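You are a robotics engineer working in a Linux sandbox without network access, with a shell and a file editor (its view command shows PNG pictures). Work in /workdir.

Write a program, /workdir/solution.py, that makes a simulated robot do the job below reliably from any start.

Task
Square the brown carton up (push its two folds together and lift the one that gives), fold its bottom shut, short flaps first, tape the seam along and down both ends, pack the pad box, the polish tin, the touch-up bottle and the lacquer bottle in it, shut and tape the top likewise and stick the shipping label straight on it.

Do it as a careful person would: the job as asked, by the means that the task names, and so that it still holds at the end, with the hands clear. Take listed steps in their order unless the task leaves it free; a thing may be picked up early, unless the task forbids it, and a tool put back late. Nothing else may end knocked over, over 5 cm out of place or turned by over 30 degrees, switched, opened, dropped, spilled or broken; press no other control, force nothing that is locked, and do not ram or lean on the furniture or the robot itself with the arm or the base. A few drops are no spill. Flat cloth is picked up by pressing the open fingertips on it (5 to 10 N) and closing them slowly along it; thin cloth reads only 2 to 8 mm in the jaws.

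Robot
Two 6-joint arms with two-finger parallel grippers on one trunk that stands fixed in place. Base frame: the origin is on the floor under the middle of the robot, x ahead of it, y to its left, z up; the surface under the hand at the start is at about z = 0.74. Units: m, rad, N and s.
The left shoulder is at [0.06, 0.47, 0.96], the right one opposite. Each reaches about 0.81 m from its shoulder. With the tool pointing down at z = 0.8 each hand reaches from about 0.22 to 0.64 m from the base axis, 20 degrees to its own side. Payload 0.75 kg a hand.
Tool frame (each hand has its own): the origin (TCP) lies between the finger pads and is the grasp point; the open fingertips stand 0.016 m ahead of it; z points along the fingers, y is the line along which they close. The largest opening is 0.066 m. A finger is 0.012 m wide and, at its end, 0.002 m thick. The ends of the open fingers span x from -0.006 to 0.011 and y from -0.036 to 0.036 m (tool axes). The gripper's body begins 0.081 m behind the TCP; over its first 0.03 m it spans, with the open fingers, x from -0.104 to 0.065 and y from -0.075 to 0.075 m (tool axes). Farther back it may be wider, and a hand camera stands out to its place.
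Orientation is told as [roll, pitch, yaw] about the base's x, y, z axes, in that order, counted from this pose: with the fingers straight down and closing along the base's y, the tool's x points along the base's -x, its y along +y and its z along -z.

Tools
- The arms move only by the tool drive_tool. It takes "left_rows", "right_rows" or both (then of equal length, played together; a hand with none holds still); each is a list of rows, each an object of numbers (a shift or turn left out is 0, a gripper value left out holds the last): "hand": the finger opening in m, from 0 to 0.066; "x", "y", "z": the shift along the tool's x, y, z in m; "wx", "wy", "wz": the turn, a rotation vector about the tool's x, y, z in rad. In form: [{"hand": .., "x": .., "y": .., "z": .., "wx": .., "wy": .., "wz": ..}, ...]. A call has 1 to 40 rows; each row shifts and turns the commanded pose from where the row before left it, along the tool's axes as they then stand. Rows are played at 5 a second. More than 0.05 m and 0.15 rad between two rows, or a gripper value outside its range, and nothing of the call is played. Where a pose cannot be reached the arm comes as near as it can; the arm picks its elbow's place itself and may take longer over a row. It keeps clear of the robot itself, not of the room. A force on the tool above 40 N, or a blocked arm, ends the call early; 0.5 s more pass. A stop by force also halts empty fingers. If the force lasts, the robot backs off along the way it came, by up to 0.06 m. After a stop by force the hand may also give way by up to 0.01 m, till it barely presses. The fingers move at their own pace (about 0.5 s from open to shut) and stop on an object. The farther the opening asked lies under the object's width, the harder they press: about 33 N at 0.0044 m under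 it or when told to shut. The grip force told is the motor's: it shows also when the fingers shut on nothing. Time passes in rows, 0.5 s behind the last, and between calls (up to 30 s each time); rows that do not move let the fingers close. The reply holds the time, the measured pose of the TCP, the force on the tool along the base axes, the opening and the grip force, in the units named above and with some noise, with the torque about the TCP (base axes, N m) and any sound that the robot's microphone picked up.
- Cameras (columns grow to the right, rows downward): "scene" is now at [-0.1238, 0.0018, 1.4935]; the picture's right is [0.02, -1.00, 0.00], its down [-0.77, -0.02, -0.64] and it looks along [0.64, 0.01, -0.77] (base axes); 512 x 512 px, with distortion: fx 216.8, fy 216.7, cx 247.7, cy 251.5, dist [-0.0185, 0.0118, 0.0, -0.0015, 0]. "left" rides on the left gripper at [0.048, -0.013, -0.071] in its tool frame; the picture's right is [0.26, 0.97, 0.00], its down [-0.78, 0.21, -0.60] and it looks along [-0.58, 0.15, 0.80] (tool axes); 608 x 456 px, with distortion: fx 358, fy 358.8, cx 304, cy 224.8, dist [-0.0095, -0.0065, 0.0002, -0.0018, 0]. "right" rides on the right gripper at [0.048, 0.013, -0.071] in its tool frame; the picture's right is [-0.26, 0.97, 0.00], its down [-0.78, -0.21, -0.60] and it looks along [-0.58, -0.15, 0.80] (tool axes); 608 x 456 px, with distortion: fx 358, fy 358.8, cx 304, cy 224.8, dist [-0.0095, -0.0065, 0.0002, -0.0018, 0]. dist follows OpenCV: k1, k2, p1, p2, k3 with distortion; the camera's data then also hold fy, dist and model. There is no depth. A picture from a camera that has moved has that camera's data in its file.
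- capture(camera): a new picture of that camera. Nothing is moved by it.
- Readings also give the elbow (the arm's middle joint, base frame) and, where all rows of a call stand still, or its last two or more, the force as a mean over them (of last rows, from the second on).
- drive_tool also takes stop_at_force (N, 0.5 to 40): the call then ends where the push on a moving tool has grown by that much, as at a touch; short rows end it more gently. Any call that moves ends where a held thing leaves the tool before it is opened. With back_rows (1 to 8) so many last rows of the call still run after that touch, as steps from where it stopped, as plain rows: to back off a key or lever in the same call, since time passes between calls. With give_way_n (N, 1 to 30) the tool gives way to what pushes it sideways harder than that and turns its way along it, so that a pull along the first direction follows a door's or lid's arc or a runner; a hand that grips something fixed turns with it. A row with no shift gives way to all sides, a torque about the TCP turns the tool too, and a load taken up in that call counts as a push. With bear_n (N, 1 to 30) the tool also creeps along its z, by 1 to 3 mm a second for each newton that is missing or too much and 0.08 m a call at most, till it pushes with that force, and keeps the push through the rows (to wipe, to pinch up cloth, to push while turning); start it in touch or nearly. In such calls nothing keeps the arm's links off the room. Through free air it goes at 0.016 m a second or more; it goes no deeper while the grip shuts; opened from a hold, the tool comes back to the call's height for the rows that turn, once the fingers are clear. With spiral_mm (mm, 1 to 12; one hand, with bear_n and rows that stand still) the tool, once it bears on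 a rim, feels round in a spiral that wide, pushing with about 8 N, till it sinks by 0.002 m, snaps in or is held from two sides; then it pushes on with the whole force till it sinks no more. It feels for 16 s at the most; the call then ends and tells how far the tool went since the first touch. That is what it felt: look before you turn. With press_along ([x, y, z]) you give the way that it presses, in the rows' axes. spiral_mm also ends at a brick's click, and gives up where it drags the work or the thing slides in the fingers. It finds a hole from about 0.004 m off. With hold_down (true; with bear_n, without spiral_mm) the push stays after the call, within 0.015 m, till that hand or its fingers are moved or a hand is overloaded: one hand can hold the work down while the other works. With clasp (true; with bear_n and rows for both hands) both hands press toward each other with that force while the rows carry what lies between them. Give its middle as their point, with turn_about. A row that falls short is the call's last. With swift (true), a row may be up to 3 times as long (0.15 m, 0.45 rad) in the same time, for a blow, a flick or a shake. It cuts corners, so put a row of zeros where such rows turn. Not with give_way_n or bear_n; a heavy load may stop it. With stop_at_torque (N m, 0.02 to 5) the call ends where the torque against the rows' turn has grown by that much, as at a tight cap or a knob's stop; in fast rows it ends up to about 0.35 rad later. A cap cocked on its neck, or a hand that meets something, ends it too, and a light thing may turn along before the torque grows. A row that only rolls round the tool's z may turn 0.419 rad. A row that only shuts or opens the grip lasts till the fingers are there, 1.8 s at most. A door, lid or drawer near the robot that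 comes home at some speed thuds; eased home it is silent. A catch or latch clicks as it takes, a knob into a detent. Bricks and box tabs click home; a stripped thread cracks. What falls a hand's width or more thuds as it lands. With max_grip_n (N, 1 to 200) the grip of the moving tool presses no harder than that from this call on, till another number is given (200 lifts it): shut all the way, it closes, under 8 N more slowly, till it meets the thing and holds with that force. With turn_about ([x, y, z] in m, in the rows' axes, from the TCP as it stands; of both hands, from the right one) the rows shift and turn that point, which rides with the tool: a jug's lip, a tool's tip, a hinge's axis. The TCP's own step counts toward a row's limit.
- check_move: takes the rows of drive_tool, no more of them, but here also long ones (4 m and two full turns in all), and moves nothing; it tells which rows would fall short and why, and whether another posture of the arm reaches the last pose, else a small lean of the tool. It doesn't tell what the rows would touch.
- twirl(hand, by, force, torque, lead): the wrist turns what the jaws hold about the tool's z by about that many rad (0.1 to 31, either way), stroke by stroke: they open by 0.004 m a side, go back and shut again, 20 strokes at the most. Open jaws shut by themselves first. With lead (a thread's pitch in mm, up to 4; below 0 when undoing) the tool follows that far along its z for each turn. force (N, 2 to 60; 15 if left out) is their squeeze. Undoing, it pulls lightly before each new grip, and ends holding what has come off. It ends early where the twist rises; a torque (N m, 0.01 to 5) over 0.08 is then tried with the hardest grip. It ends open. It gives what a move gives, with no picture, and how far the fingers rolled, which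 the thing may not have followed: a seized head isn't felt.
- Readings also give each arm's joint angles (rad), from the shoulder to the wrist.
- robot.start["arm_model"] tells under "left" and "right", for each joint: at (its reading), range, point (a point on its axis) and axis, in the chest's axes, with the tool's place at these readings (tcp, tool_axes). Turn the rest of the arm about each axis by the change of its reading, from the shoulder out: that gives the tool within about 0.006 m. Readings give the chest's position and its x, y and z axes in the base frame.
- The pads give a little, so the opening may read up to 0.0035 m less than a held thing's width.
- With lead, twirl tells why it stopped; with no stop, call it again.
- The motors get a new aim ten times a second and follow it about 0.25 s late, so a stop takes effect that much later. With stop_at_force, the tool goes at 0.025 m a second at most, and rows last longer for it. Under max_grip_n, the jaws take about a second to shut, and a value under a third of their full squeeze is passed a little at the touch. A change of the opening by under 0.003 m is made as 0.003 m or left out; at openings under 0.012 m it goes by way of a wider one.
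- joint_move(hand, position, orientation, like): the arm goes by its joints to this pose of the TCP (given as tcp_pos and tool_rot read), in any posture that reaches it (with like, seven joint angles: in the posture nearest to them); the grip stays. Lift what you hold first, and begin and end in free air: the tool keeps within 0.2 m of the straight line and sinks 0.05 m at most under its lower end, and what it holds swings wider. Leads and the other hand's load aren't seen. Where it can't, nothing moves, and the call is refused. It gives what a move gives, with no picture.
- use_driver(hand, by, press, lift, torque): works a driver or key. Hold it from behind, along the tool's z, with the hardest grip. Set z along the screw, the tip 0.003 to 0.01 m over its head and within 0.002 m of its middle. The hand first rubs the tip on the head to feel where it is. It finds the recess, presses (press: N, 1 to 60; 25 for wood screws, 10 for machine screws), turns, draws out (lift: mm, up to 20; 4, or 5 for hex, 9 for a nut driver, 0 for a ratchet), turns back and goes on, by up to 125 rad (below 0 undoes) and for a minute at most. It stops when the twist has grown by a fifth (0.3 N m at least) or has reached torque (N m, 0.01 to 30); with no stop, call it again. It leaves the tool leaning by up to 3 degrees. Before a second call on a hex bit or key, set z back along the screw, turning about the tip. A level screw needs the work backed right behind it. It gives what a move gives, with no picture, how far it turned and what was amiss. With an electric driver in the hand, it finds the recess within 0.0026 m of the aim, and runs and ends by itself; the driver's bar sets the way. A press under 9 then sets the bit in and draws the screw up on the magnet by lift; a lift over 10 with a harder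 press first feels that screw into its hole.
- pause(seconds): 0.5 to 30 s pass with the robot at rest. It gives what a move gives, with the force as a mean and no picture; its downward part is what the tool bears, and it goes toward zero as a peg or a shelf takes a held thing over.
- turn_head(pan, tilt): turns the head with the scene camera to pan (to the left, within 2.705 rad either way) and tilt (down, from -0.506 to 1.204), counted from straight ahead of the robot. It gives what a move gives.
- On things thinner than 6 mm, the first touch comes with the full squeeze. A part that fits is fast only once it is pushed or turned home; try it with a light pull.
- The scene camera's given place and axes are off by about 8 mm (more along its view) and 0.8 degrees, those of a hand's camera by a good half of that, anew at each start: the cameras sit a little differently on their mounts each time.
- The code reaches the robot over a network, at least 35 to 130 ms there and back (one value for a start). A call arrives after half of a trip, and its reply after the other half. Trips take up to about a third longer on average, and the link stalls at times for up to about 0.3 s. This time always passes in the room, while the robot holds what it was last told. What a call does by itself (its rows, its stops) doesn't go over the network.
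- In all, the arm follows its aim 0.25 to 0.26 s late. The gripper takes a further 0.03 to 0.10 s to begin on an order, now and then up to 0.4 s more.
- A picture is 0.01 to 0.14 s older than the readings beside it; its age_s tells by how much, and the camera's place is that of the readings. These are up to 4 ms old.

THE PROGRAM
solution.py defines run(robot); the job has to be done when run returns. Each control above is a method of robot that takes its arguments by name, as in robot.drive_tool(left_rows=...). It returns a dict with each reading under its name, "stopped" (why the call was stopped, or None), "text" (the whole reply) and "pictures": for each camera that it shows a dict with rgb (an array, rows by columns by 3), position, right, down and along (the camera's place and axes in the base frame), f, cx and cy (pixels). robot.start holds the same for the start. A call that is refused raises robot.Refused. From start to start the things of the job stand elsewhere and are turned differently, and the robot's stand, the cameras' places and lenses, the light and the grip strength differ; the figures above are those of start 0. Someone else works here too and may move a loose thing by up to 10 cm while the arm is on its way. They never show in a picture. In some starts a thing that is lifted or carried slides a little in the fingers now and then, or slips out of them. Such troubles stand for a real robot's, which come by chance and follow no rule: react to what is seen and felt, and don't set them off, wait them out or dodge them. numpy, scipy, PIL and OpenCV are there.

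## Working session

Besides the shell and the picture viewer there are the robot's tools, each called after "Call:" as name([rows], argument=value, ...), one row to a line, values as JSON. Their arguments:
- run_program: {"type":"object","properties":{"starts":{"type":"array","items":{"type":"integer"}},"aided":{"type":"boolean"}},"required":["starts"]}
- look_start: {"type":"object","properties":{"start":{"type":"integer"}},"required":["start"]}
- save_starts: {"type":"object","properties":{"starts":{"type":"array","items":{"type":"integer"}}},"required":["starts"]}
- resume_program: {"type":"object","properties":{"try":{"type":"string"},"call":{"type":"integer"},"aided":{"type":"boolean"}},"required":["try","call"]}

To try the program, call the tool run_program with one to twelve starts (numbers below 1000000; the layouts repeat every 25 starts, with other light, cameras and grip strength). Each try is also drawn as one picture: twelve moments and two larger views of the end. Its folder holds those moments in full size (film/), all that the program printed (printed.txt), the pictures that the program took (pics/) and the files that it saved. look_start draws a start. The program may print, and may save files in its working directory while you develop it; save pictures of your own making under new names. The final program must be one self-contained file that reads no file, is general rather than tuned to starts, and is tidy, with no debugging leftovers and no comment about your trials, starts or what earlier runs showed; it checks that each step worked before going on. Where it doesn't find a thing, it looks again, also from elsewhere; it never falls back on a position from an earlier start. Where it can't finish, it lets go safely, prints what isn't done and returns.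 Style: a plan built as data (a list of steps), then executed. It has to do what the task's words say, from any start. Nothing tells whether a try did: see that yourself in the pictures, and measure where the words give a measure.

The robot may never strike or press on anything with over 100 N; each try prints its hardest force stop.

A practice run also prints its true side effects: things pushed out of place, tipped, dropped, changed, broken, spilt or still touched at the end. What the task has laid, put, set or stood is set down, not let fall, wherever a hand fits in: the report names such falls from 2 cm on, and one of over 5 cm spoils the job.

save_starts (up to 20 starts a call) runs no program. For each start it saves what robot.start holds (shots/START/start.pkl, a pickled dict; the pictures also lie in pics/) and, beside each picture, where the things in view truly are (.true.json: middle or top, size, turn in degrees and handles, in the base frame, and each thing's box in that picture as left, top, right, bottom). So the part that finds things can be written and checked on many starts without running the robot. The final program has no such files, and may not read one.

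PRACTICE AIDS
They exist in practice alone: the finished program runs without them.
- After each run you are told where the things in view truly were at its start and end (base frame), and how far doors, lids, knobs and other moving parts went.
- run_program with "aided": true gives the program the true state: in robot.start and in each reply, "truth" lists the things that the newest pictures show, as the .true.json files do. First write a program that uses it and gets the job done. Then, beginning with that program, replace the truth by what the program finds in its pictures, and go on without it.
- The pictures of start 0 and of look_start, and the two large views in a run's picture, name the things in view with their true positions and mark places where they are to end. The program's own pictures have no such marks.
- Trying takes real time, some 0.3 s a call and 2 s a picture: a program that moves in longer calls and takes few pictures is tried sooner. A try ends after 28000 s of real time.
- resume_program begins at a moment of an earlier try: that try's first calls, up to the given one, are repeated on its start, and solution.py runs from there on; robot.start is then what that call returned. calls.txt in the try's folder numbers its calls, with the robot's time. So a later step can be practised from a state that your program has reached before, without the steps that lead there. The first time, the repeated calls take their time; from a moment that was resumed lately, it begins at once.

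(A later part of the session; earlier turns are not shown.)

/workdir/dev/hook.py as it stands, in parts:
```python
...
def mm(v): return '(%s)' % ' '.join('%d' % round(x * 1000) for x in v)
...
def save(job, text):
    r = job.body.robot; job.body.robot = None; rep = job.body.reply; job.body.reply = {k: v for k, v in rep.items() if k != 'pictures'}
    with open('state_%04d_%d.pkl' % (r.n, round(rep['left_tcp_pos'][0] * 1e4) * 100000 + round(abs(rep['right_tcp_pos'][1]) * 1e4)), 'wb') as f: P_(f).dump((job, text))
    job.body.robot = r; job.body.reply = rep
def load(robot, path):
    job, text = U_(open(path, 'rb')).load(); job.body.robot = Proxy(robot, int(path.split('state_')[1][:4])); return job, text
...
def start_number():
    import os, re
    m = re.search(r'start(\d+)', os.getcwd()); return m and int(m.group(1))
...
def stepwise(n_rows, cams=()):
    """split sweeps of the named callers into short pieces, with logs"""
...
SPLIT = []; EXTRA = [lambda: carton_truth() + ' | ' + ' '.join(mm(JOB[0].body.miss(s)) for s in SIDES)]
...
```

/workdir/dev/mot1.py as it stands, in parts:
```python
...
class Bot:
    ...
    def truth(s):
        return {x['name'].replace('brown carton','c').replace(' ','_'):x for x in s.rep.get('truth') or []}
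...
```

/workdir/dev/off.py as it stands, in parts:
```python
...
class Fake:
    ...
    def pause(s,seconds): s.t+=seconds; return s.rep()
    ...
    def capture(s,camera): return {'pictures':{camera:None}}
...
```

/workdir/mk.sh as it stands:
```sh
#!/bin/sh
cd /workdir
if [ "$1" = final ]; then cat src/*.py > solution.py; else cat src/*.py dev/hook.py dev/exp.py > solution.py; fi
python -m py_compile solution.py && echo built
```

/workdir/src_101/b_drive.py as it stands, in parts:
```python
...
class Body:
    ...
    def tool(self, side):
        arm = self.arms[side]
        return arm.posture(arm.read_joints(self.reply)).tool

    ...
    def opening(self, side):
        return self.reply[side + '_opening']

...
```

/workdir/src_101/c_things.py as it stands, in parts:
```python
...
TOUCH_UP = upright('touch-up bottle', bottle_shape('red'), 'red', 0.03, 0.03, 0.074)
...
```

View /tmp/m.png

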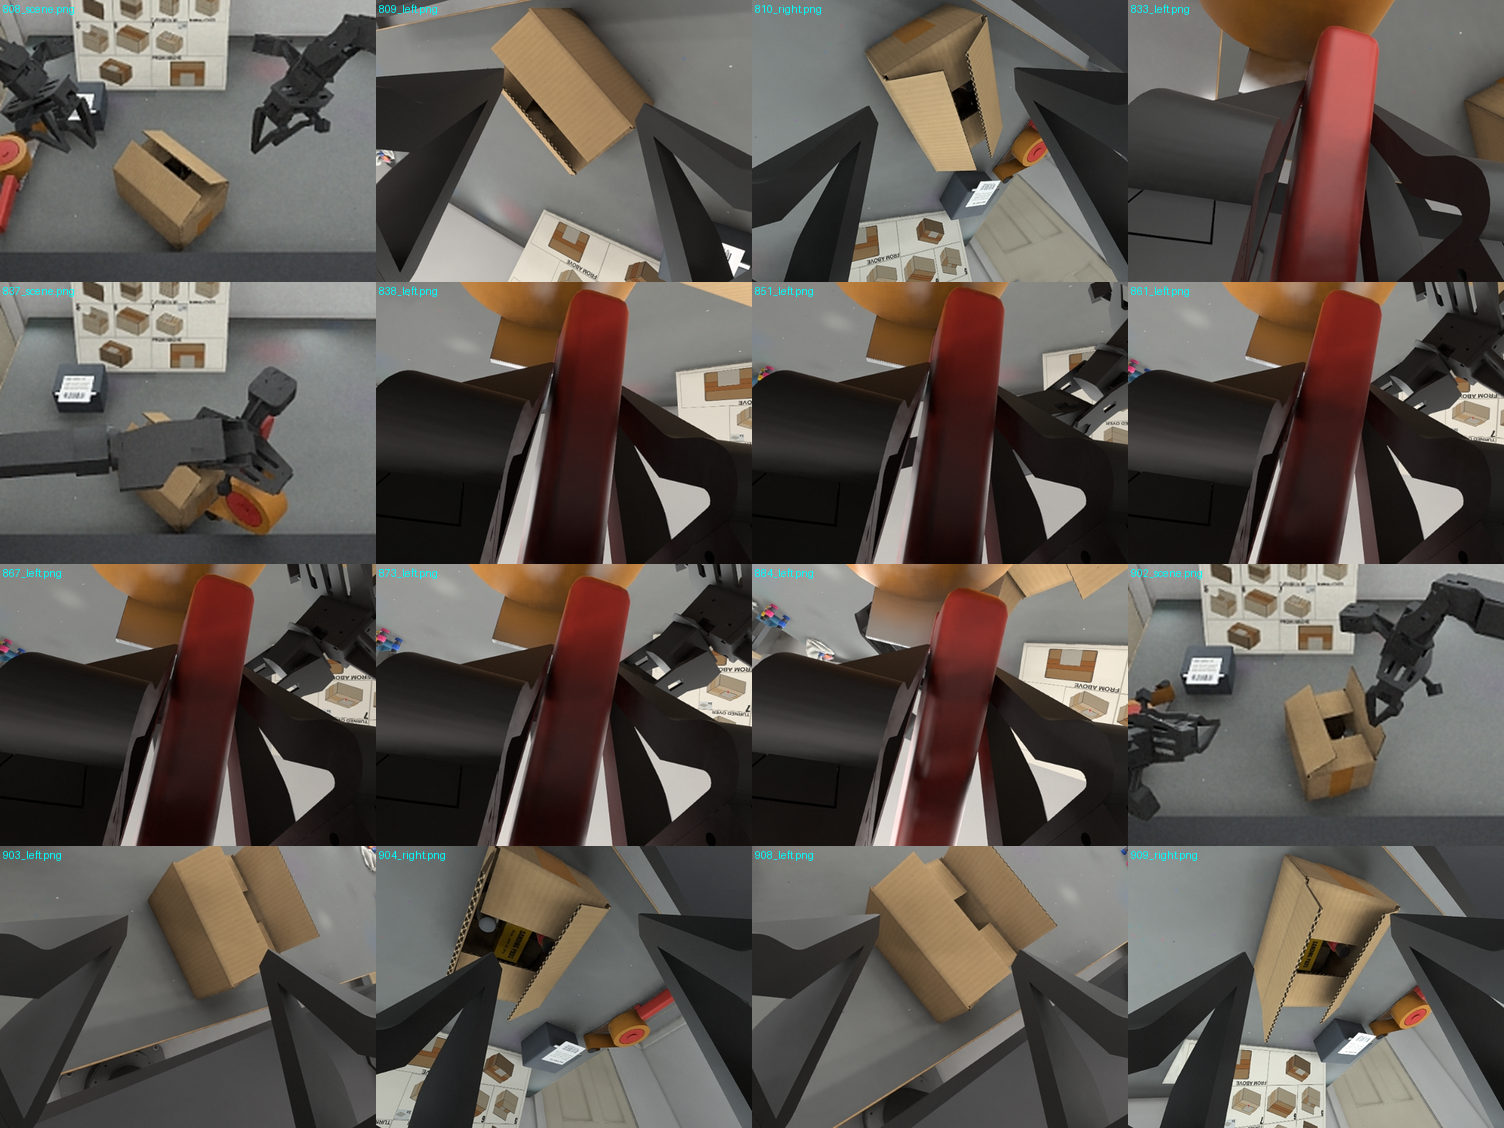

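```bash
cd /workdir && cat > dev/exp.py <<'EOF'
S_ = start_number(); TRIES = 9
UNTIL = {126: 'tape the top', 129: 'pack the touch-up bottle', 130: 'square the carton up', 135: 'set the goods aside'}.get(S_)
_lay = lay_tape
def lay_tape(job):
    if job.lower:
        WATCH[:] = ['scene', 'right']
    try: _lay(job)
    finally: WATCH[:] = []
_co = carry_out
def carry_out(job, step):
    return _co(job, step._replace(tries=1) if step.text in ('tape the top', 'pack the touch-up bottle') else step)
_sg = set_good
def set_good(job, side, frame, height, slant=1):
    if job.held[side][0] is TOUCH_UP and slant == 0:
        SPLIT[:] = ['set_good']; EXTRA[0] = lambda: str({k: v for k, v in job.body.robot.T.get('touch-up_bottle', {}).items() if k in ('centre', 'tilt')}) + mm(job.body.tool('right').p) + mm([job.body.opening('right')])
    try: _sg(job, side, frame, height, slant)
    finally: SPLIT[:] = []
if S_ == 129: stepwise(4, ['right'])
EOF
./mk.sh; cat src/d_flat.py
```

```text
built
# ---------------------------------------------------------------- the flat carton
# Its frame lies on the table under the middle of its lowest wall, with x along the folds and y toward the left fold.

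SQUARING_SITE = Site(level(0.36, -0.04, TABLE, 0), (0.05, 0.24, 0.03, 0.06), 0.06)
CRACKING_HEIGHTS = -0.0012, -0.0025, 0.0003       # of the right fingertip over the fold's hinge, to be tried in turn


def note_lying(job):
    shift = WIDTH * cos(job.opened)
    job.body.things['carton'] = [block(job.carton, (-HEIGHT / 2 - FLAP, HEIGHT / 2 + FLAP),
                                       (-LENGTH / 2 - max(shift, 0) - CARD, LENGTH / 2 - min(shift, 0) + CARD),
                                       (0, WIDTH * sin(job.opened) + 2 * CARD))]


def look_at_lying(job):
    job.opened, = look_at_carton(job, lying_shape, [[job.opened], [2], [14], [30], [50], [70], [90]], [12])
    job.opened = job.opened if job.opened > 6 else 2
    note_lying(job)


def drag_pose(start):
    """The open fingertips on top of the flat carton; they turn along with it."""
    def pose(side, x, y, yaw, height, push):
        flat = level(x, y, TABLE, yaw)
        spot = flat.at(0.02, 0.025, 0.008 + height) if side == 'left' else flat.at(0, -0.17, 0.011 + height)
        toward = INWARD[side] * heading(90 + yaw - 0.7 * max(start.yaw, 0))
        return fingertips_at(spot, leaning(toward, 20), TIP_FRONT, WIDE, -UP * push)
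    return pose


def drag_carton(job, distance, angle):
    """Draws the lying carton, pressed flat, to where both hands can work on it."""
    goal = place_at(job, SQUARING_SITE)
    for _ in range(3):
        if is_near(job.carton, goal, distance, angle):
            return
        here, there = (vec(*frame.p[:2], frame.yaw) for frame in (job.carton, goal))
        there[:2] += unit((there - here)[:2]) * 0.008       # the hands lag
        high = 0.04 + WIDTH * sin(job.opened)
        keys = [(*here, high, 0), (*here, 0.01, 0), (*here, 0, 0), (*here, 0, 7),
                (*there, 0, 7), (*there, 0, 0), (*there, 0.01, 0), (*there, high, 0)]
        pose = drag_pose(job.carton)
        approach_carton(job, pose, keys)
        job.body.sweep(SIDES, pose, keys)
        job.carton = goal
        note_lying(job)
        look_at_lying(job)
    require(is_near(job.carton, goal, 2 * distance, 2 * angle), 'the carton does not come along')


def left_stop(flat, lift, angle, gap, push, down):
    """The left hand's open fingertips on the table, along the left fold; the hand leans away as the wall rises."""
    lean, inward = np.interp(angle, (35, 70, 91), (10, 45, 53)), -flat.R[:, 1]
    point = flat.at(0, LENGTH / 2 + CARD + gap, lift + 0.012 * sin(lean))
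    return fingertips_at(point, leaning(inward, lean), TIP_BACK, WIDE, inward * push - UP * down)


def right_hook(flat, lift, angle, outside, tilt, opening, push, down):
    """The right hand's outer fingertip, at `outside` and `lift` from the right fold's hinge."""
    R = flat.R @ turn_about((1, 0, 0), tilt) @ HAND_DOWN
    point = flat.at(0, -LENGTH / 2 - WIDTH * cos(angle) - outside, CARD + WIDTH * sin(angle) + lift)
    return fingertips_at(point + R[:, 1] * opening / 2, R, opening=opening, force=flat.R[:, 1] * push - UP * down)


def cracking_pose(flat, errors, height):
    """The hands either side of the flat carton, the right fingertip at `height` over the hinge.

    The carton is opened by `angle`. The hands stand off by `gap` and `rise`, and push with `share` of their force.
    """
    def pose(side, angle, gap, rise, share):
        push, lift = share * np.interp(angle, (2, 10, 20, 35), (22, 22, 16, 11)), rise + errors[side]
        if side == 'left':
            return left_stop(flat, lift, angle, gap, push, 2 * min(push, 4))
        return right_hook(flat, lift + height, angle, gap + CARD, 22, 0.05, push, share * min(angle / 8, 1.5))
    return pose


def opening_pose(flat, errors):
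    """The right hand's outer finger hooked under the lifted fold; near square, its inner one bears on the top wall."""
    def pose(side, angle, gap, rise, share):
        def by_angle(*values):
            return np.interp(angle, (10, 20, 45, 65, 80, 90, 105, 120, 135), values)

        push, lift = share * by_angle(12, 10, 6, 4.5, 3, 2, 1, 0, 0), rise + errors[side]
        if side == 'left':
            return left_stop(flat, lift, angle, gap, push, 0.7 * push)
        outside, tilt = by_angle(2, 2, 2.4, 2, 2, 3, 5.5, 8.5, 11) / 1000, by_angle(22, 20, 16, 13, 11, 11, 11, 11, 11)
        opening, down = 0.048 + outside, share * by_angle(0, 1, 1.5, 3, 13, 16, 15, 9, 5)
        return right_hook(flat, lift + CARD - opening * sin(11), angle, gap + outside, tilt, opening, push, down)
    return pose


def feel_table(job, pose):
    """Sets both hands' fingertips on the table beside the folds, to learn how high each hand finds it."""
    def lowered(side, height):
        way = pose(side, 2, 0.015, 0, 0)
        tips = way.p + [(x, y * way.opening / 2, TIP) for x in (TIP_BACK, TIP_FRONT) for y in (-1, 1)] @ way.R.T
        return raised(way, TABLE + height - tips[:, 2].min())

    body = job.body
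    for height in np.linspace(0, -0.008, 5):
        if free := [side for side in SIDES if height == 0 or body.miss(side)[2] < 0.0035]:
            body.glide({side: lowered(side, height) for side in free}, step=0.003)
            job.table_errors.update({side: height + body.miss(side)[2] for side in free})
    body.glide({side: lowered(side, 0.008) for side in SIDES}, step=0.003)


def come_to_folds(job, pose, angle, last):
    body = job.body
    approach_carton(job, pose, [(angle, 0.015, 0.06, 0), (angle, 0, 0, 0), (last, 0, 0, 0)])
    body.sweep(SIDES, pose, [(angle, 0.015, 0.06, 0), (angle, 0.015, 0.012, 0)])
    body.settle(*SIDES)


def push_folds(body, pose, angle):
    for gap in (0.012, 0):
        body.glide({side: pose(side, angle, gap, 0.002 * (side == 'left'), 0) for side in SIDES}, step=0.003)
    body.sweep(SIDES, pose, [(angle, 0, 0, 0), (angle, 0, 0, 0.1), (angle, 0, 0, 1)])


def crack_carton(job, height):
    """Pushes the folds together hard and lifts the right one a little, so that it stays off the table."""
    body, pose = job.body, cracking_pose(job.carton, job.table_errors, height)
    come_to_folds(job, pose, 2, 32)
    feel_table(job, pose)
    push_folds(body, pose, 2)
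    body.sweep(SIDES, pose, [(2, 0, 0, 1), (10, 0, 0, 1)], step=0.003)
    body.sweep(SIDES, pose, [(10, 0, 0, 1), (32, 0, 0, 1)], step=0.006)
    body.wait(5)
    away = [(32, 0, 0, 1), (20, 0, 0, 0.3), (9, 0.001, 0, 0), (9, 0.02, 0.008, 0), (9, 0.02, 0.06, 0)]
    body.sweep(SIDES, pose, away, step=0.007)
    job.opened = 14
    note_lying(job)


def open_carton(job):
    """Lifts the right fold over and holds it beyond square, so that the carton springs back to square."""
    body, errors, angle = job.body, dict(job.table_errors), job.opened
    pose, upright = opening_pose(job.carton, errors), (91, 0, 0, 1)
    come_to_folds(job, pose, angle, 91)
    push_folds(body, pose, angle)
    body.sweep(SIDES, pose, [(angle, 0, 0, 1), upright], step=0.006)
    errors['right'] += np.clip(body.miss('right')[2], -0.004, 0.004)        # so that it bears as hard as it is meant to
    body.sweep(['right'], pose, [upright, upright])
    body.wait(3)
    body.sweep(['left'], pose, [upright, (91, 0, 0, 0), (91, 0.012, 0.002, 0), (91, 0.014, 0.003, 0)], step=0.004)
    aside = [(91, 0.014, 0.003, 0), (91, 0.02, 0.03, 0), (91, 0.05, 0.075, 0), (91, 0.12, 0.1, 0)]
    body.sweep(['left'], pose, aside, step=0.015)
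    body.sweep(['right'], pose, [upright, (135, 0, 0, 1)], step=0.007)
    body.wait(25)
    away = [(135, 0, 0, 1), (105, 0, 0, 0.6), (92, 0, 0.002, 0), (85, 0.008, 0.02, 0), (85, 0.03, 0.06, 0)]
    body.sweep(['right'], pose, away, step=0.007)
    job.opened = 90
    note_lying(job)


def square_carton(job):
    if job.opened < 60:
        drag_carton(job, *((0.028, 9) if job.attempt else (0.014, 5)))
    if job.opened == 2:
        crack_carton(job, CRACKING_HEIGHTS[job.attempt % len(CRACKING_HEIGHTS)])
        look_at_lying(job)
        require(job.opened > 2, 'the fold does not give')
    open_carton(job)


def is_square(job):
    look(job)
    return job.opened > 78


def stand_carton_up(job):
    """Rolls the squared carton onto its top flaps."""
    start = job.carton * level(0, -WIDTH / 2 * cos(job.opened), 0, 90)
    x, y, _ = place_at(job, SQUARING_SITE).p
    end = x + 0.027, y, 0.86, 90, 100
    roll_box(job, (*start.p[:2], 0.84, start.yaw, 10), end, 0.93)
    job.carton, job.stands = level(x + 0.004, y, TABLE + HEIGHT + FLAP + 0.0005, 90), True
    set_box_down(job, end, 0.93)


def is_standing(job):
    look(job)
    return job.stands
```

Call:
run_program(starts=[126,129,130,135], aided=true)

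```text
start 126: the program ran to its end; ended at 1748 s after 951 calls; force stops 0; side effects: none; picture: runs/103_start126/film.png
truly, at the start (base frame, m): pad box middle [0.604, 0.056, 0.754], turned 46.0 degrees; brown carton inside top [0.318, 0.145, 0.813], turned -90.0 degrees; polish tin middle [0.437, -0.235, 0.753], turned 12.0 degrees; touch-up bottle middle [0.598, -0.302, 0.777], turned -30.0 degrees; lacquer bottle middle [0.612, -0.198, 0.777], turned -174.0 degrees; shipping label middle [0.576, 0.24, 0.815], turned -90.0 degrees; brown carton left wall middle [0.363, 0.175, 0.748], turned to 2.0 degrees (shut 90.0, open 0.0); brown carton left bottom flap middle [0.281, 0.175, 0.748], turned to 0.0 degrees (shut 90.0, open 0.0); brown carton left top flap middle [0.445, 0.175, 0.748], turned to 0.0 degrees (shut 90.0, open 0.0); brown carton front bottom flap middle [0.277, 0.145, 0.742], turned to 0.0 degrees (shut 90.0, open 0.0); brown carton front top flap middle [0.449, 0.145, 0.742], turned to 0.0 degrees (shut 90.0, open 0.0); red tape gun middle [0.407, 0.384, 0.769], turned 2.0 degrees; brown carton back wall middle [0.363, 0.005, 0.751], turned to 178.0 degrees (shut 90.0, open 0.0); brown carton back bottom flap middle [0.277, 0.005, 0.751], turned to 0.0 degrees (shut 90.0, open 0.0); brown carton back top flap middle [0.449, 0.005, 0.751], turned to 0.0 degrees (shut 90.0, open 0.0); label feeder middle [0.614, 0.24, 0.777], turned -90.0 degrees
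truly, at the end (base frame, m): brown carton middle [0.408, -0.056, 0.792], turned -134.0 degrees; shipping label middle [0.576, 0.24, 0.815], turned -90.0 degrees; brown carton left top flap middle [0.402, 0.041, 0.839], turned to 90.8 degrees (shut 90.0, open 0.0); brown carton right top flap middle [0.31, -0.055, 0.839], turned to 90.7 degrees (shut 90.0, open 0.0); brown carton left wall middle [0.426, 0.067, 0.792], turned to 89.3 degrees (shut 90.0, open 0.0); brown carton right wall middle [0.286, -0.081, 0.792], turned to 89.3 degrees (shut 90.0, open 0.0); brown carton front top flap middle [0.383, -0.031, 0.843], turned to 90.4 degrees (shut 90.0, open 0.0); brown carton back top flap middle [0.329, 0.018, 0.843], turned to 90.4 degrees (shut 90.0, open 0.0); label feeder middle [0.614, 0.24, 0.777], turned -90.0 degrees; brown carton back wall middle [0.304, 0.042, 0.792], turned to 90.7 degrees (shut 90.0, open 0.0); red tape gun middle [0.41, 0.385, 0.769], turned 2.0 degrees; carton leaflet middle [0.817, 0.06, 0.873], turned -90.0 degrees
truly, parts that move: brown carton left wall turns from 90 (shut) to 0 (open) degrees: 2 at the start, 2 to 135 on the way, 89.3 at the end; brown carton left bottom flap turns from 90 (shut) to 0 (open) degrees: 0 at the start, 0 to 148.5 on the way, 89.7 at the end; brown carton left top flap turns from 90 (shut) to 0 (open) degrees: 0 at the start, 0 to 149.3 on the way, 90.8 at the end; brown carton front bottom flap turns from 90 (shut) to 0 (open) degrees: 0 at the start, -51.1 to 90.3 on the way, 90 at the end; brown carton front top flap turns from 90 (shut) to 0 (open) degrees: 0 at the start, -78.2 to 90.4 on the way, 90.4 at the end; brown carton back wall turns from 90 (shut) to 0 (open) degrees: 178 at the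 start, 45 to 178 on the way, 90.7 at the end; brown carton back bottom flap turns from 90 (shut) to 0 (open) degrees: 0 at the start, -49.9 to 90.4 on the way, 90 at the end; brown carton back top flap turns from 90 (shut) to 0 (open) degrees: 0 at the start, -86 to 90.4 on the way, 90.4 at the end
Trying to pack the lacquer bottle: stopped in row 6 (right hand): the held thing left the tool; the commanded pose is now the measured one.
Trying to pack the lacquer bottle: the lacquer bottle is not where it was.
done

start 129: the program ran to its end; ended at 1329 s after 727 calls; force stops 0; side effects: none; picture: runs/103_start129/film.png
truly, at the start (base frame, m): brown carton middle [0.421, 0.178, 0.742], turned -88.0 degrees; pad box middle [0.663, 0.112, 0.754], turned 16.0 degrees; brown carton inside top [0.376, 0.176, 0.813], turned -88.0 degrees; polish tin middle [0.466, -0.13, 0.753], turned 111.0 degrees; touch-up bottle middle [0.584, -0.066, 0.777], turned 57.0 degrees; lacquer bottle middle [0.611, -0.224, 0.777], turned -180.0 degrees; shipping label middle [0.643, 0.222, 0.815], turned -72.0 degrees; red tape gun middle [0.43, 0.409, 0.769], turned -5.0 degrees; brown carton left wall middle [0.42, 0.208, 0.748], turned to 2.0 degrees (shut 90.0, open 0.0); brown carton left top flap middle [0.502, 0.211, 0.748], turned to 0.0 degrees (shut 90.0, open 0.0); brown carton left bottom flap middle [0.337, 0.205, 0.748], turned to 0.0 degrees (shut 90.0, open 0.0); brown carton front top flap middle [0.507, 0.181, 0.742], turned to 0.0 degrees (shut 90.0, open 0.0); brown carton front bottom flap middle [0.335, 0.174, 0.742], turned to 0.0 degrees (shut 90.0, open 0.0); label feeder middle [0.679, 0.234, 0.777], turned -72.0 degrees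; brown carton back wall middle [0.426, 0.038, 0.751], turned to 178.0 degrees (shut 90.0, open 0.0); brown carton back top flap middle [0.513, 0.041, 0.751], turned to 0.0 degrees (shut 90.0, open 0.0)
truly, at the end (base frame, m): brown carton middle [0.406, -0.045, 0.792], turned -136.0 degrees; pad box middle [0.379, 0.032, 0.761], turned 45.0 degrees; brown carton inside top [0.356, 0.007, 0.748], turned -136.0 degrees; polish tin middle [0.329, -0.019, 0.76], turned 54.0 degrees; touch-up bottle middle [0.326, 0.031, 0.781], turned 147.0 degrees; lacquer bottle middle [0.547, -0.604, 0.777], turned 134.0 degrees; shipping label middle [0.643, 0.222, 0.815], turned -72.0 degrees; brown carton back top flap middle [0.284, 0.072, 0.868], turned to -45.5 degrees (shut 90.0, open 0.0); brown carton right top flap middle [0.282, -0.067, 0.875], turned to 0.0 degrees (shut 90.0, open 0.0); brown carton left top flap middle [0.427, 0.076, 0.875], turned to 0.3 degrees (shut 90.0, open 0.0); brown carton front top flap middle [0.424, -0.062, 0.869], turned to -43.9 degrees (shut 90.0, open 0.0); brown carton back wall middle [0.302, 0.054, 0.792], turned to 92.3 degrees (shut 90.0, open 0.0); brown carton right wall middle [0.282, -0.066, 0.792], turned to 87.7 degrees (shut 90.0, open 0.0); brown carton left wall middle [0.427, 0.076, 0.792], turned to 87.7 degrees (shut 90.0, open 0.0); brown carton back bottom flap middle [0.327, 0.029, 0.742], turned to 90.2 degrees (shut 90.0, open 0.0); brown carton right bottom flap middle [0.306, -0.041, 0.746], turned to 89.9 degrees (shut 90.0, open 0.0)
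truly, parts that move: brown carton left wall turns from 90 (shut) to 0 (open) degrees: 2 at the start, 2 to 135 on the way, 87.7 at the end; brown carton left top flap turns from 90 (shut) to 0 (open) degrees: 0 at the start, 0 to 0.3 on the way, 0.3 at the end; brown carton left bottom flap turns from 90 (shut) to 0 (open) degrees: 0 at the start, 0 to 148.7 on the way, 89.9 at the end; brown carton front top flap turns from 90 (shut) to 0 (open) degrees: 0 at the start, -77.2 to 1 on the way, -43.9 at the end; brown carton front bottom flap turns from 90 (shut) to 0 (open) degrees: 0 at the start, -46.6 to 90.3 on the way, 90.2 at the end; brown carton back wall turns from 90 (shut) to 0 (open) degrees: 178 at the start, 45 to 178 on the way, 92.3 at the end; brown carton back top flap turns from 90 (shut) to 0 (open) degrees: 0 at the start, -79.7 to 3.1 on the way, -45.5 at the end; brown carton back bottom flap turns from 90 (shut) to 0 (open) degrees: 0 at the start, -47.7 to 90.4 on the way, 90.2 at the end
Trying to pack the polish tin: the fingers missed the polish tin.
done

start 130: the program ran to its end; ended at 559 s after 297 calls; force stops 0; side effects: none; picture: runs/103_start130/film.png
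truly, at the start (base frame, m): brown carton middle [0.362, 0.088, 0.742], turned -111.0 degrees; pad box middle [0.567, 0.01, 0.754], turned -117.0 degrees; brown carton inside top [0.32, 0.104, 0.813], turned -111.0 degrees; polish tin middle [0.484, -0.111, 0.753], turned -166.0 degrees; touch-up bottle middle [0.558, 0.118, 0.777], turned 62.0 degrees; lacquer bottle middle [0.498, -0.198, 0.777], turned -92.0 degrees; shipping label middle [0.544, 0.239, 0.815], turned -92.0 degrees; brown carton back wall middle [0.312, -0.042, 0.751], turned to 178.0 degrees (shut 90.0, open 0.0); brown carton back bottom flap middle [0.231, -0.011, 0.751], turned to 0.0 degrees (shut 90.0, open 0.0); brown carton back top flap middle [0.393, -0.073, 0.751], turned to 0.0 degrees (shut 90.0, open 0.0); brown carton left bottom flap middle [0.296, 0.146, 0.748], turned to 0.0 degrees (shut 90.0, open 0.0); brown carton left wall middle [0.373, 0.116, 0.748], turned to 2.0 degrees (shut 90.0, open 0.0); brown carton front bottom flap middle [0.281, 0.119, 0.742], turned to 0.0 degrees (shut 90.0, open 0.0); red tape gun middle [0.406, 0.384, 0.769], turned 2.0 degrees; brown carton left top flap middle [0.45, 0.087, 0.748], turned to 0.0 degrees (shut 90.0, open 0.0); brown carton front top flap middle [0.443, 0.057, 0.742], turned to 0.0 degrees (shut 90.0, open 0.0)
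truly, at the end (base frame, m): brown carton middle [0.36, -0.041, 0.742], turned -94.0 degrees; pad box middle [0.489, -0.716, 0.754], turned 130.0 degrees; polish tin middle [0.529, -0.611, 0.753], turned 163.0 degrees; touch-up bottle middle [0.42, -0.804, 0.777], turned -55.0 degrees; lacquer bottle middle [0.552, -0.499, 0.777], turned -126.0 degrees; shipping label middle [0.544, 0.239, 0.815], turned -92.0 degrees; brown carton back bottom flap middle [0.275, -0.03, 0.885], turned to 0.0 degrees (shut 90.0, open 0.0); brown carton back wall middle [0.361, -0.036, 0.885], turned to 87.7 degrees (shut 90.0, open 0.0); brown carton left bottom flap middle [0.285, 0.068, 0.814], turned to -0.0 degrees (shut 90.0, open 0.0); brown carton right bottom flap middle [0.272, -0.135, 0.814], turned to 0.0 degrees (shut 90.0, open 0.0); brown carton right wall middle [0.354, -0.14, 0.814], turned to 92.3 degrees (shut 90.0, open 0.0); brown carton left wall middle [0.367, 0.063, 0.814], turned to 92.3 degrees (shut 90.0, open 0.0); brown carton back top flap middle [0.447, -0.041, 0.885], turned to 0.0 degrees (shut 90.0, open 0.0); brown carton right top flap middle [0.437, -0.145, 0.814], turned to 0.0 degrees (shut 90.0, open 0.0); brown carton left top flap middle [0.449, 0.058, 0.814], turned to 0.4 degrees (shut 90.0, open 0.0); brown carton front bottom flap middle [0.274, -0.036, 0.742], turned to 0.3 degrees (shut 90.0, open 0.0)
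truly, parts that move: brown carton back wall turns from 90 (shut) to 0 (open) degrees: 178 at the start, 45 to 178 on the way, 87.7 at the end; brown carton back bottom flap turns from 90 (shut) to 0 (open) degrees: 0 at the start, 0 to 0 on the way, 0 at the end; brown carton back top flap turns from 90 (shut) to 0 (open) degrees: 0 at the start, 0 to 0 on the way, 0 at the end; brown carton left bottom flap turns from 90 (shut) to 0 (open) degrees: 0 at the start, 0 to 0 on the way, -0 at the end; brown carton left wall turns from 90 (shut) to 0 (open) degrees: 2 at the start, 2 to 135 on the way, 92.3 at the end; brown carton front bottom flap turns from 90 (shut) to 0 (open) degrees: 0 at the start, 0 to 0.3 on the way, 0.3 at the end; brown carton left top flap turns from 90 (shut) to 0 (open) degrees: 0 at the start, 0 to 0.4 on the way, 0.4 at the end; brown carton front top flap turns from 90 (shut) to 0 (open) degrees: 0 at the start, 0 to 0 on the way, 0 at the end
done

start 135: the program ran to its end; ended at 410 s after 227 calls; force stops 0; side effects: none; picture: runs/103_start135/film.png
truly, at the start (base frame, m): pad box middle [0.396, -0.124, 0.754], turned 180.0 degrees; brown carton inside top [0.318, 0.145, 0.813], turned -90.0 degrees; polish tin middle [0.572, 0.136, 0.753], turned -1.0 degrees; touch-up bottle middle [0.575, -0.301, 0.777], turned 51.0 degrees; lacquer bottle middle [0.537, -0.132, 0.777], turned -23.0 degrees; shipping label middle [0.576, 0.24, 0.815], turned -90.0 degrees; brown carton back wall middle [0.363, 0.005, 0.751], turned to 178.0 degrees (shut 90.0, open 0.0); brown carton back bottom flap middle [0.277, 0.005, 0.751], turned to 0.0 degrees (shut 90.0, open 0.0); brown carton back top flap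 middle [0.449, 0.005, 0.751], turned to 0.0 degrees (shut 90.0, open 0.0); brown carton left bottom flap middle [0.28, 0.175, 0.748], turned to 0.0 degrees (shut 90.0, open 0.0); brown carton front bottom flap middle [0.277, 0.145, 0.742], turned to 0.0 degrees (shut 90.0, open 0.0); brown carton left wall middle [0.363, 0.175, 0.748], turned to 2.0 degrees (shut 90.0, open 0.0); brown carton front top flap middle [0.449, 0.145, 0.742], turned to 0.0 degrees (shut 90.0, open 0.0); brown carton left top flap middle [0.445, 0.175, 0.748], turned to 0.0 degrees (shut 90.0, open 0.0); red tape gun middle [0.406, 0.384, 0.769], turned 2.0 degrees
truly, at the end (base frame, m): pad box middle [0.55, -0.502, 0.754], turned 17.0 degrees; brown carton inside top [0.318, 0.145, 0.813], turned -90.0 degrees; polish tin middle [0.42, -0.806, 0.753], turned -162.0 degrees; touch-up bottle middle [0.529, -0.612, 0.777], turned 20.0 degrees; lacquer bottle middle [0.487, -0.715, 0.777], turned -81.0 degrees; shipping label middle [0.576, 0.24, 0.815], turned -90.0 degrees; red tape gun middle [0.406, 0.384, 0.769], turned 2.0 degrees; brown carton left bottom flap middle [0.28, 0.175, 0.748], turned to 0.0 degrees (shut 90.0, open 0.0); brown carton left wall middle [0.363, 0.175, 0.748], turned to 2.0 degrees (shut 90.0, open 0.0); brown carton front bottom flap middle [0.277, 0.145, 0.742], turned to 0.0 degrees (shut 90.0, open 0.0); brown carton left top flap middle [0.445, 0.175, 0.748], turned to 0.0 degrees (shut 90.0, open 0.0); brown carton front top flap middle [0.449, 0.145, 0.742], turned to 0.0 degrees (shut 90.0, open 0.0)
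truly, parts that move: brown carton back wall turns from 90 (shut) to 0 (open) degrees: 178 at the start, 178 to 178 on the way, 178 at the end; brown carton back bottom flap turns from 90 (shut) to 0 (open) degrees: 0 at the start, 0 to 0 on the way, 0 at the end; brown carton back top flap turns from 90 (shut) to 0 (open) degrees: 0 at the start, 0 to 0 on the way, 0 at the end; brown carton left bottom flap turns from 90 (shut) to 0 (open) degrees: 0 at the start, 0 to 0 on the way, 0 at the end; brown carton front bottom flap turns from 90 (shut) to 0 (open) degrees: 0 at the start, 0 to 0 on the way, 0 at the end; brown carton left wall turns from 90 (shut) to 0 (open) degrees: 2 at the start, 2 to 2 on the way, 2 at the end; brown carton front top flap turns from 90 (shut) to 0 (open) degrees: 0 at the start, 0 to 0 on the way, 0 at the end; brown carton left top flap turns from 90 (shut) to 0 (open) degrees: 0 at the start, 0 to 0 on the way, 0 at the end
done
```

```bash
cd /workdir && cat > solution.py <<'EOF'
def run(robot):
    r = robot.start
    for k in ('left_tcp_pos', 'right_tcp_pos', 'right_tool_rot', 'right_opening', 'left_ft_force', 'right_ft_force'): print(k, r[k])
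    for c in ('scene', 'right', 'left'): t = robot.capture(camera=c).get('truth')
    r = robot.pause(seconds=0.5)
    import json; json.dump(r.get('truth'), open('truth.json', 'w'))
EOF
```

```text
(no output)
```

Call:
resume_program(try="102_start126", call=805, aided=true)

```text
start 126: the program ran to its end; ended at 1566 s after 4 calls; force stops 0; side effects: parcel back top is still touched; parcel front top is still touched; parcel gun is still touched; picture: runs/104_start126/film.png
truly, at the start (base frame, m): pad box middle [0.604, 0.056, 0.754], turned 46.0 degrees; brown carton inside top [0.318, 0.145, 0.813], turned -90.0 degrees; polish tin middle [0.437, -0.235, 0.753], turned 12.0 degrees; touch-up bottle middle [0.598, -0.302, 0.777], turned -30.0 degrees; lacquer bottle middle [0.612, -0.198, 0.777], turned -174.0 degrees; shipping label middle [0.576, 0.24, 0.815], turned -90.0 degrees; brown carton left wall middle [0.363, 0.175, 0.748], turned to 2.0 degrees (shut 90.0, open 0.0); brown carton left bottom flap middle [0.281, 0.175, 0.748], turned to 0.0 degrees (shut 90.0, open 0.0); brown carton left top flap middle [0.445, 0.175, 0.748], turned to 0.0 degrees (shut 90.0, open 0.0); brown carton front bottom flap middle [0.277, 0.145, 0.742], turned to 0.0 degrees (shut 90.0, open 0.0); brown carton front top flap middle [0.449, 0.145, 0.742], turned to 0.0 degrees (shut 90.0, open 0.0); red tape gun middle [0.407, 0.384, 0.769], turned 2.0 degrees; brown carton back wall middle [0.363, 0.005, 0.751], turned to 178.0 degrees (shut 90.0, open 0.0); brown carton back bottom flap middle [0.277, 0.005, 0.751], turned to 0.0 degrees (shut 90.0, open 0.0); brown carton back top flap middle [0.449, 0.005, 0.751], turned to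 0.0 degrees (shut 90.0, open 0.0); label feeder middle [0.614, 0.24, 0.777], turned -90.0 degrees
truly, at the end (base frame, m): shipping label middle [0.576, 0.24, 0.815], turned -90.0 degrees; brown carton front top flap middle [0.376, -0.017, 0.843], turned to 90.3 degrees (shut 90.0, open 0.0); brown carton back top flap middle [0.321, 0.03, 0.843], turned to 90.3 degrees (shut 90.0, open 0.0); red tape gun middle [0.218, -0.113, 1.009], turned -167.0 degrees; brown carton back wall middle [0.295, 0.055, 0.792], turned to 92.2 degrees (shut 90.0, open 0.0); brown carton right top flap middle [0.301, -0.04, 0.839], turned to 90.1 degrees (shut 90.0, open 0.0); brown carton right wall middle [0.277, -0.066, 0.792], turned to 87.8 degrees (shut 90.0, open 0.0); label feeder middle [0.614, 0.24, 0.777], turned -90.0 degrees; carton leaflet middle [0.817, 0.06, 0.873], turned -90.0 degrees
truly, parts that move: brown carton left wall turns from 90 (shut) to 0 (open) degrees: 2 at the start, 2 to 135 on the way, 87.8 at the end; brown carton left bottom flap turns from 90 (shut) to 0 (open) degrees: 0 at the start, 0 to 148.9 on the way, 89.7 at the end; brown carton left top flap turns from 90 (shut) to 0 (open) degrees: 0 at the start, 0 to 148.8 on the way, 90.1 at the end; brown carton front bottom flap turns from 90 (shut) to 0 (open) degrees: 0 at the start, -50.5 to 90.3 on the way, 90 at the end; brown carton front top flap turns from 90 (shut) to 0 (open) degrees: 0 at the start, -77.4 to 90.3 on the way, 90.3 at the end; brown carton back wall turns from 90 (shut) to 0 (open) degrees: 178 at the start, 45 to 178 on the way, 92.2 at the end; brown carton back bottom flap turns from 90 (shut) to 0 (open) degrees: 0 at the start, -48.2 to 90.4 on the way, 90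 at the end; brown carton back top flap turns from 90 (shut) to 0 (open) degrees: 0 at the start, -87.1 to 90.3 on the way, 90.3 at the end
left_tcp_pos [0.2398, -0.104, 1.0666]
right_tcp_pos [0.3926, 0.0462, 0.8678]
right_tool_rot [0.079, -0.719, 1.598]
right_opening 0.0653
left_ft_force [-2.6, 11.0, -11.2]
right_ft_force [-6.7, -6.6, 16.4]
```

```bash
cd /workdir && ./mk.sh final; ls runs | tail -2; ls runs/104_start126/pics | tail
```

```text
built
103_start135
104_start126
867_scene.json
867_scene.png
868_right.json
868_right.png
869_left.json
869_left.png
```

```bash
cd /workdir && python - <<'EOF'
from PIL import Image
a=Image.open('runs/104_start126/pics/867_scene.png').convert('RGB').crop((150,170,340,330)).resize((760,640),Image.LANCZOS)
b=Image.open('runs/104_start126/pics/868_right.png').convert('RGB').resize((853,640),Image.LANCZOS)
s=Image.new('RGB',(1613,640)); s.paste(a,(0,0)); s.paste(b,(760,0)); s.save('/tmp/m.png')
import json
for x in json.load(open('runs/104_start126/truth.json')):
    if 'gun' in x['name']: print(x)
EOF
grep -A62 "^## tape the top" runs/103_start126/log.txt | grep -v "hunt\|meas #" | cut -c1-220
```

```text
{'name': 'red tape gun', 'centre': [0.218, -0.113, 1.009], 'size': [0.307, 0.125, 0.058], 'yaw': -167.0, 'tilt': 90, 'foot_top_z': [0.855, 1.163], 'handles': [[0.231, -0.1, 1.102]]}
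## tape the top #825 c216 t=1580
   #840 c219 grip_handle wait ft=52 kt=52 lb=89 lt=90 lw=89 rt=90 mid(354 -6 792) c(405 -57 792) y-135 t90 | miss (-3 -1 -1) (0 1 1) op (22 66) 
   #842 c219 tighten_grip wait ft=52 kt=52 lb=89 lt=90 lw=89 rt=90 mid(354 -6 792) c(405 -57 792) y-135 t90 | miss (-3 -1 -5) (0 1 1) op (22 66) ROLLER (356 131 -49) pitch 129 roll 48 yaw 28 | mine (351 134 -51)
   fit #846 c220 measure_grasp sup 0.82 seen 130 [-0.001 -0.01  -0.017 -0.002  0.001 -0.004]
   #850 c222 roll -0.138,-0.03,92,0,0 ft=52 kt=52 lw=89 rt=90 mid(354 -6 792) | miss (0 -2 -2) (0 1 1) op (22 66) ROLLER (-141 0 -33) pitch 91 roll 0 yaw 1 | mine (-139 -2 -32)
   fit #852 c223 confirm_carton sup 0.82 seen 50 [-0.004  0.001 -1.315]
   fit #853 c224 measure_grasp sup 0.83 seen 131 [-0.004  0.006 -0.014 -0.    -0.001  0.   ]
   #856 c226 roll -0.13,-0.043,92,0,0 ft=52 kt=52 lt=90 rt=90 c(405 -57 792) y-135 t90 | miss (2 -2 -6) (0 1 1) op (22 66) ROLLER (-132 4 -48) pitch 91 roll 0 yaw 0 | mine (-129 -1 -49)
   #863 c228 lay_tape 0.065,0,0,20 ft=90 kt=90 rt=90 c(408 -56 792) y-134 t90 | miss (1 0 1) (-6 1 -1) op (22 65) ROLLER (-132 5 -41) pitch 91 roll 0 yaw 0 | mine (-129 -1 -42)
   #866 c230 roll -0.118,-0.043,92,0,0 ft=90 kt=90 rt=90 c(408 -56 792) y-134 t90 | miss (-2 -1 0) (-5 1 -1) op (22 65) ROLLER (-125 7 -42) pitch 90 roll 0 yaw 0 | mine (-119 0 -42)
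   > #867 heard: rip | sweep<roll
   #869 c232 roll -0.115,-0.043,92,6.1,0 ft=90 kt=90 rt=90 c(408 -56 792) y-134 t90 | miss (8 4 1) (-5 1 -1) op (22 65) ROLLER (-114 3 -43) pitch 89 roll 0 yaw 0 | mine (-102 -3 -42)
   > #870 heard: rip | sweep<roll
   #872 c234 roll -0.115,-0.012,92,6.1,1 ft=90 kt=90 rt=90 c(408 -56 792) y-134 t90 | miss (12 6 0) (-5 1 -1) op (22 65) ROLLER (-114 6 -14) pitch 88 roll 0 yaw -2 | mine (-97 -1 -12)
   #875 c236 roll -0.115,-0.004,92,0,1 ft=90 kt=90 rt=90 c(408 -56 792) y-134 t90 | miss (2 1 12) (-5 1 -1) op (22 65) ROLLER (-119 2 7) pitch 90 roll 0 yaw 0 | mine (-112 -3 8)
   #878 c238 roll -0.117,0.018,92,0,1 ft=90 kt=90 rt=90 c(408 -56 792) y-134 t90 | miss (-2 -1 3) (-5 1 -1) op (22 65) ROLLER (-126 5 20) pitch 90 roll 0 yaw 0 | mine (-119 0 21)
   fit #880 c239 measure_grasp sup 0.84 seen 128 [-0.017  0.004 -0.005 -0.     0.    -0.001]
   > #881 heard: rip | sweep<roll
   #883 c241 roll -0.076,0.012,92,0,-14 ft=90 kt=90 rt=90 | miss (1 3 -1) (-5 1 -1) op (22 65) ROLLER (-79 7 11) pitch 90 roll 1 yaw 0 | mine (-74 3 11)
   #886 c243 roll -0.081,0.012,92,0,-14 ft=90 kt=90 rt=90 | miss (0 2 -2) (-5 1 -1) op (22 65) ROLLER (-82 8 12) pitch 92 roll 1 yaw 0 | mine (-82 2 10)
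   > #887 heard: rip | sweep<roll
   #889 c245 roll -0.088,0.012,92,0,-14 ft=90 kt=90 rt=90 | miss (1 3 -3) (-5 1 -1) op (22 65) ROLLER (-85 6 11) pitch 92 roll 1 yaw 0 | mine (-85 1 9)
   #892 c247 roll -0.089,0.012,92,0,-14 ft=90 kt=90 rt=90 | miss (2 4 -4) (-5 1 -1) op (22 65) ROLLER (-84 8 12) pitch 93 roll 2 yaw -1 | mine (-88 0 8)
   #895 c249 roll -0.066,0.012,87,0,-14 ft=90 kt=90 rt=90 | miss (-9 0 -3) (-5 1 -1) op (22 65) ROLLER (-73 10 11) pitch 88 roll 1 yaw 0 | mine (-78 5 9)
   #898 c251 lay_tape -0.03,-0.16,0.05,0 ft=90 kt=90 rt=90 c(408 -56 792) y-134 t90 | miss (-8 1 -3) (3 -1 1) op (22 66) ROLLER (-71 10 11) pitch 88 roll 2 yaw 0 | mine (-78 5 9)
   > #899 heard: rip, rip | sweep<roll
   #901 c253 roll -0.0408,0.012,78.2,0,-14 ft=90 kt=90 rt=90 c(408 -56 792) y-134 t90 | miss (-7 1 -3) (2 -1 1) op (22 66) ROLLER (-36 7 12) pitch 78 roll 2 yaw 0 | mine (-36 -1 9)
   > #902 heard: rip | sweep<roll
   #904 c255 roll -0.0157,0.012,69.4,0,-13 ft=90 kt=90 rt=90 c(408 -56 792) y-134 t90 | miss (-7 0 -3) (2 -1 2) op (22 66) ROLLER (-20 8 12) pitch 68 roll 2 yaw 0 | mine (-16 -1 9)
   > #905 heard: rip, rip | sweep<roll
   #907 c257 roll 0.0095,0.012,61.2,0,-12 ft=90 kt=90 rt=90 c(408 -56 792) y-134 t90 | miss (-7 0 -2) (1 -1 2) op (22 66) ROLLER (9 8 11) pitch 61 roll 1 yaw 2 | mine (12 1 8)
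   > #908 heard: rip | sweep<roll
   #910 c259 roll 0.0347,0.012,53.8,0,-11 ft=90 kt=90 rt=90 c(408 -56 792) y-134 t90 | miss (-7 0 -5) (1 -2 2) op (22 66) ROLLER (28 7 11) pitch 52 roll 1 yaw 1 | mine (33 1 6)
   > #911 heard: rip, rip | sweep<roll
   #913 c261 roll 0.0598,0.012,46.4,0,-10 ft=90 kt=90 rt=90 c(408 -56 792) y-134 t90 | miss (-5 0 -3) (1 -2 3) op (22 66) ROLLER (59 4 10) pitch 46 roll 1 yaw 0 | mine (63 -1 5)
   > #914 heard: rip | sweep<roll
   #916 c263 roll 0.085,0.012,39,0,-9 ft=90 kt=90 rt=90 c(408 -56 792) y-134 t90 | miss (-5 -2 -3) (1 -2 3) op (22 66) ROLLER (80 6 12) pitch 38 roll 1 yaw 1 | mine (84 -1 4)
   #919 c265 lay_tape -0.05,0,0,15 ft=90 kt=90 rt=90 | miss (-4 -2 -3) (1 1 -1) op (22 66) ROLLER (81 4 11) pitch 38 roll 1 yaw 0 | mine (85 -2 4)
   > #920 heard: rip | sweep<roll
   #922 c267 roll 0.121,-0.011,35,0,-1 ft=90 kt=90 rt=90 | miss (-1 2 2) (1 1 -1) op (22 66) ROLLER (120 6 -5) pitch 33 roll 1 yaw 0 | mine (124 0 -11)
   > #923 heard: rip | sweep<roll
   #925 c269 roll 0.115,-0.011,35,-6.5,-1 ft=90 kt=90 rt=90 | miss (-8 -8 -2) (1 1 -1) op (23 66) ROLLER (117 10 -23) pitch 39 roll 1 yaw 1 | mine (105 3 -13)
   > #926 heard: rip | sweep<roll
   #928 c271 roll 0.115,-0.04,35,-6.5,-1 ft=90 kt=90 rt=90 | miss (-8 -6 3) (1 1 -1) op (23 66) ROLLER (118 7 -46) pitch 39 roll 1 yaw 1 | mine (105 0 -35)
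   > #929 heard: snap, rip, snap, rip, snap | sweep<roll
   #931 c273 roll 0.135,0.03,58,0,0 ft=90 kt=90 rt=90 | miss (-3 0 1) (1 1 -1) op (23 66) ROLLER (147 9 28) pitch 62 roll 1 yaw 0 | mine (133 1 31)
   #934 c275 lay_tape -0.03,-0.16,0.05,0 ft=90 kt=90 lw=89 rt=90 mid(356 -7 792) c(408 -56 792) y-134 t90 | miss (-3 0 4) (0 -1 -1) op (23 66) ROLLER (149 7 30) pitch 63 roll 1 yaw 0 | mine (134 1 34)
   fit #947 c278 attempt sup 0.89 seen 541 [ -0.001   0.001   1.267  90.474 109.821  85.949  82.835  86.524]
   LOOK #947 c278 (357 -8 842) y46.3 [ 90 110  86  83  87] | true ft=90 kt=90 lt=90 lw=89 rt=90 mid(356 -7 792) c(408 -56 792) y-134 t90
## end #951 c280 t=1747
```

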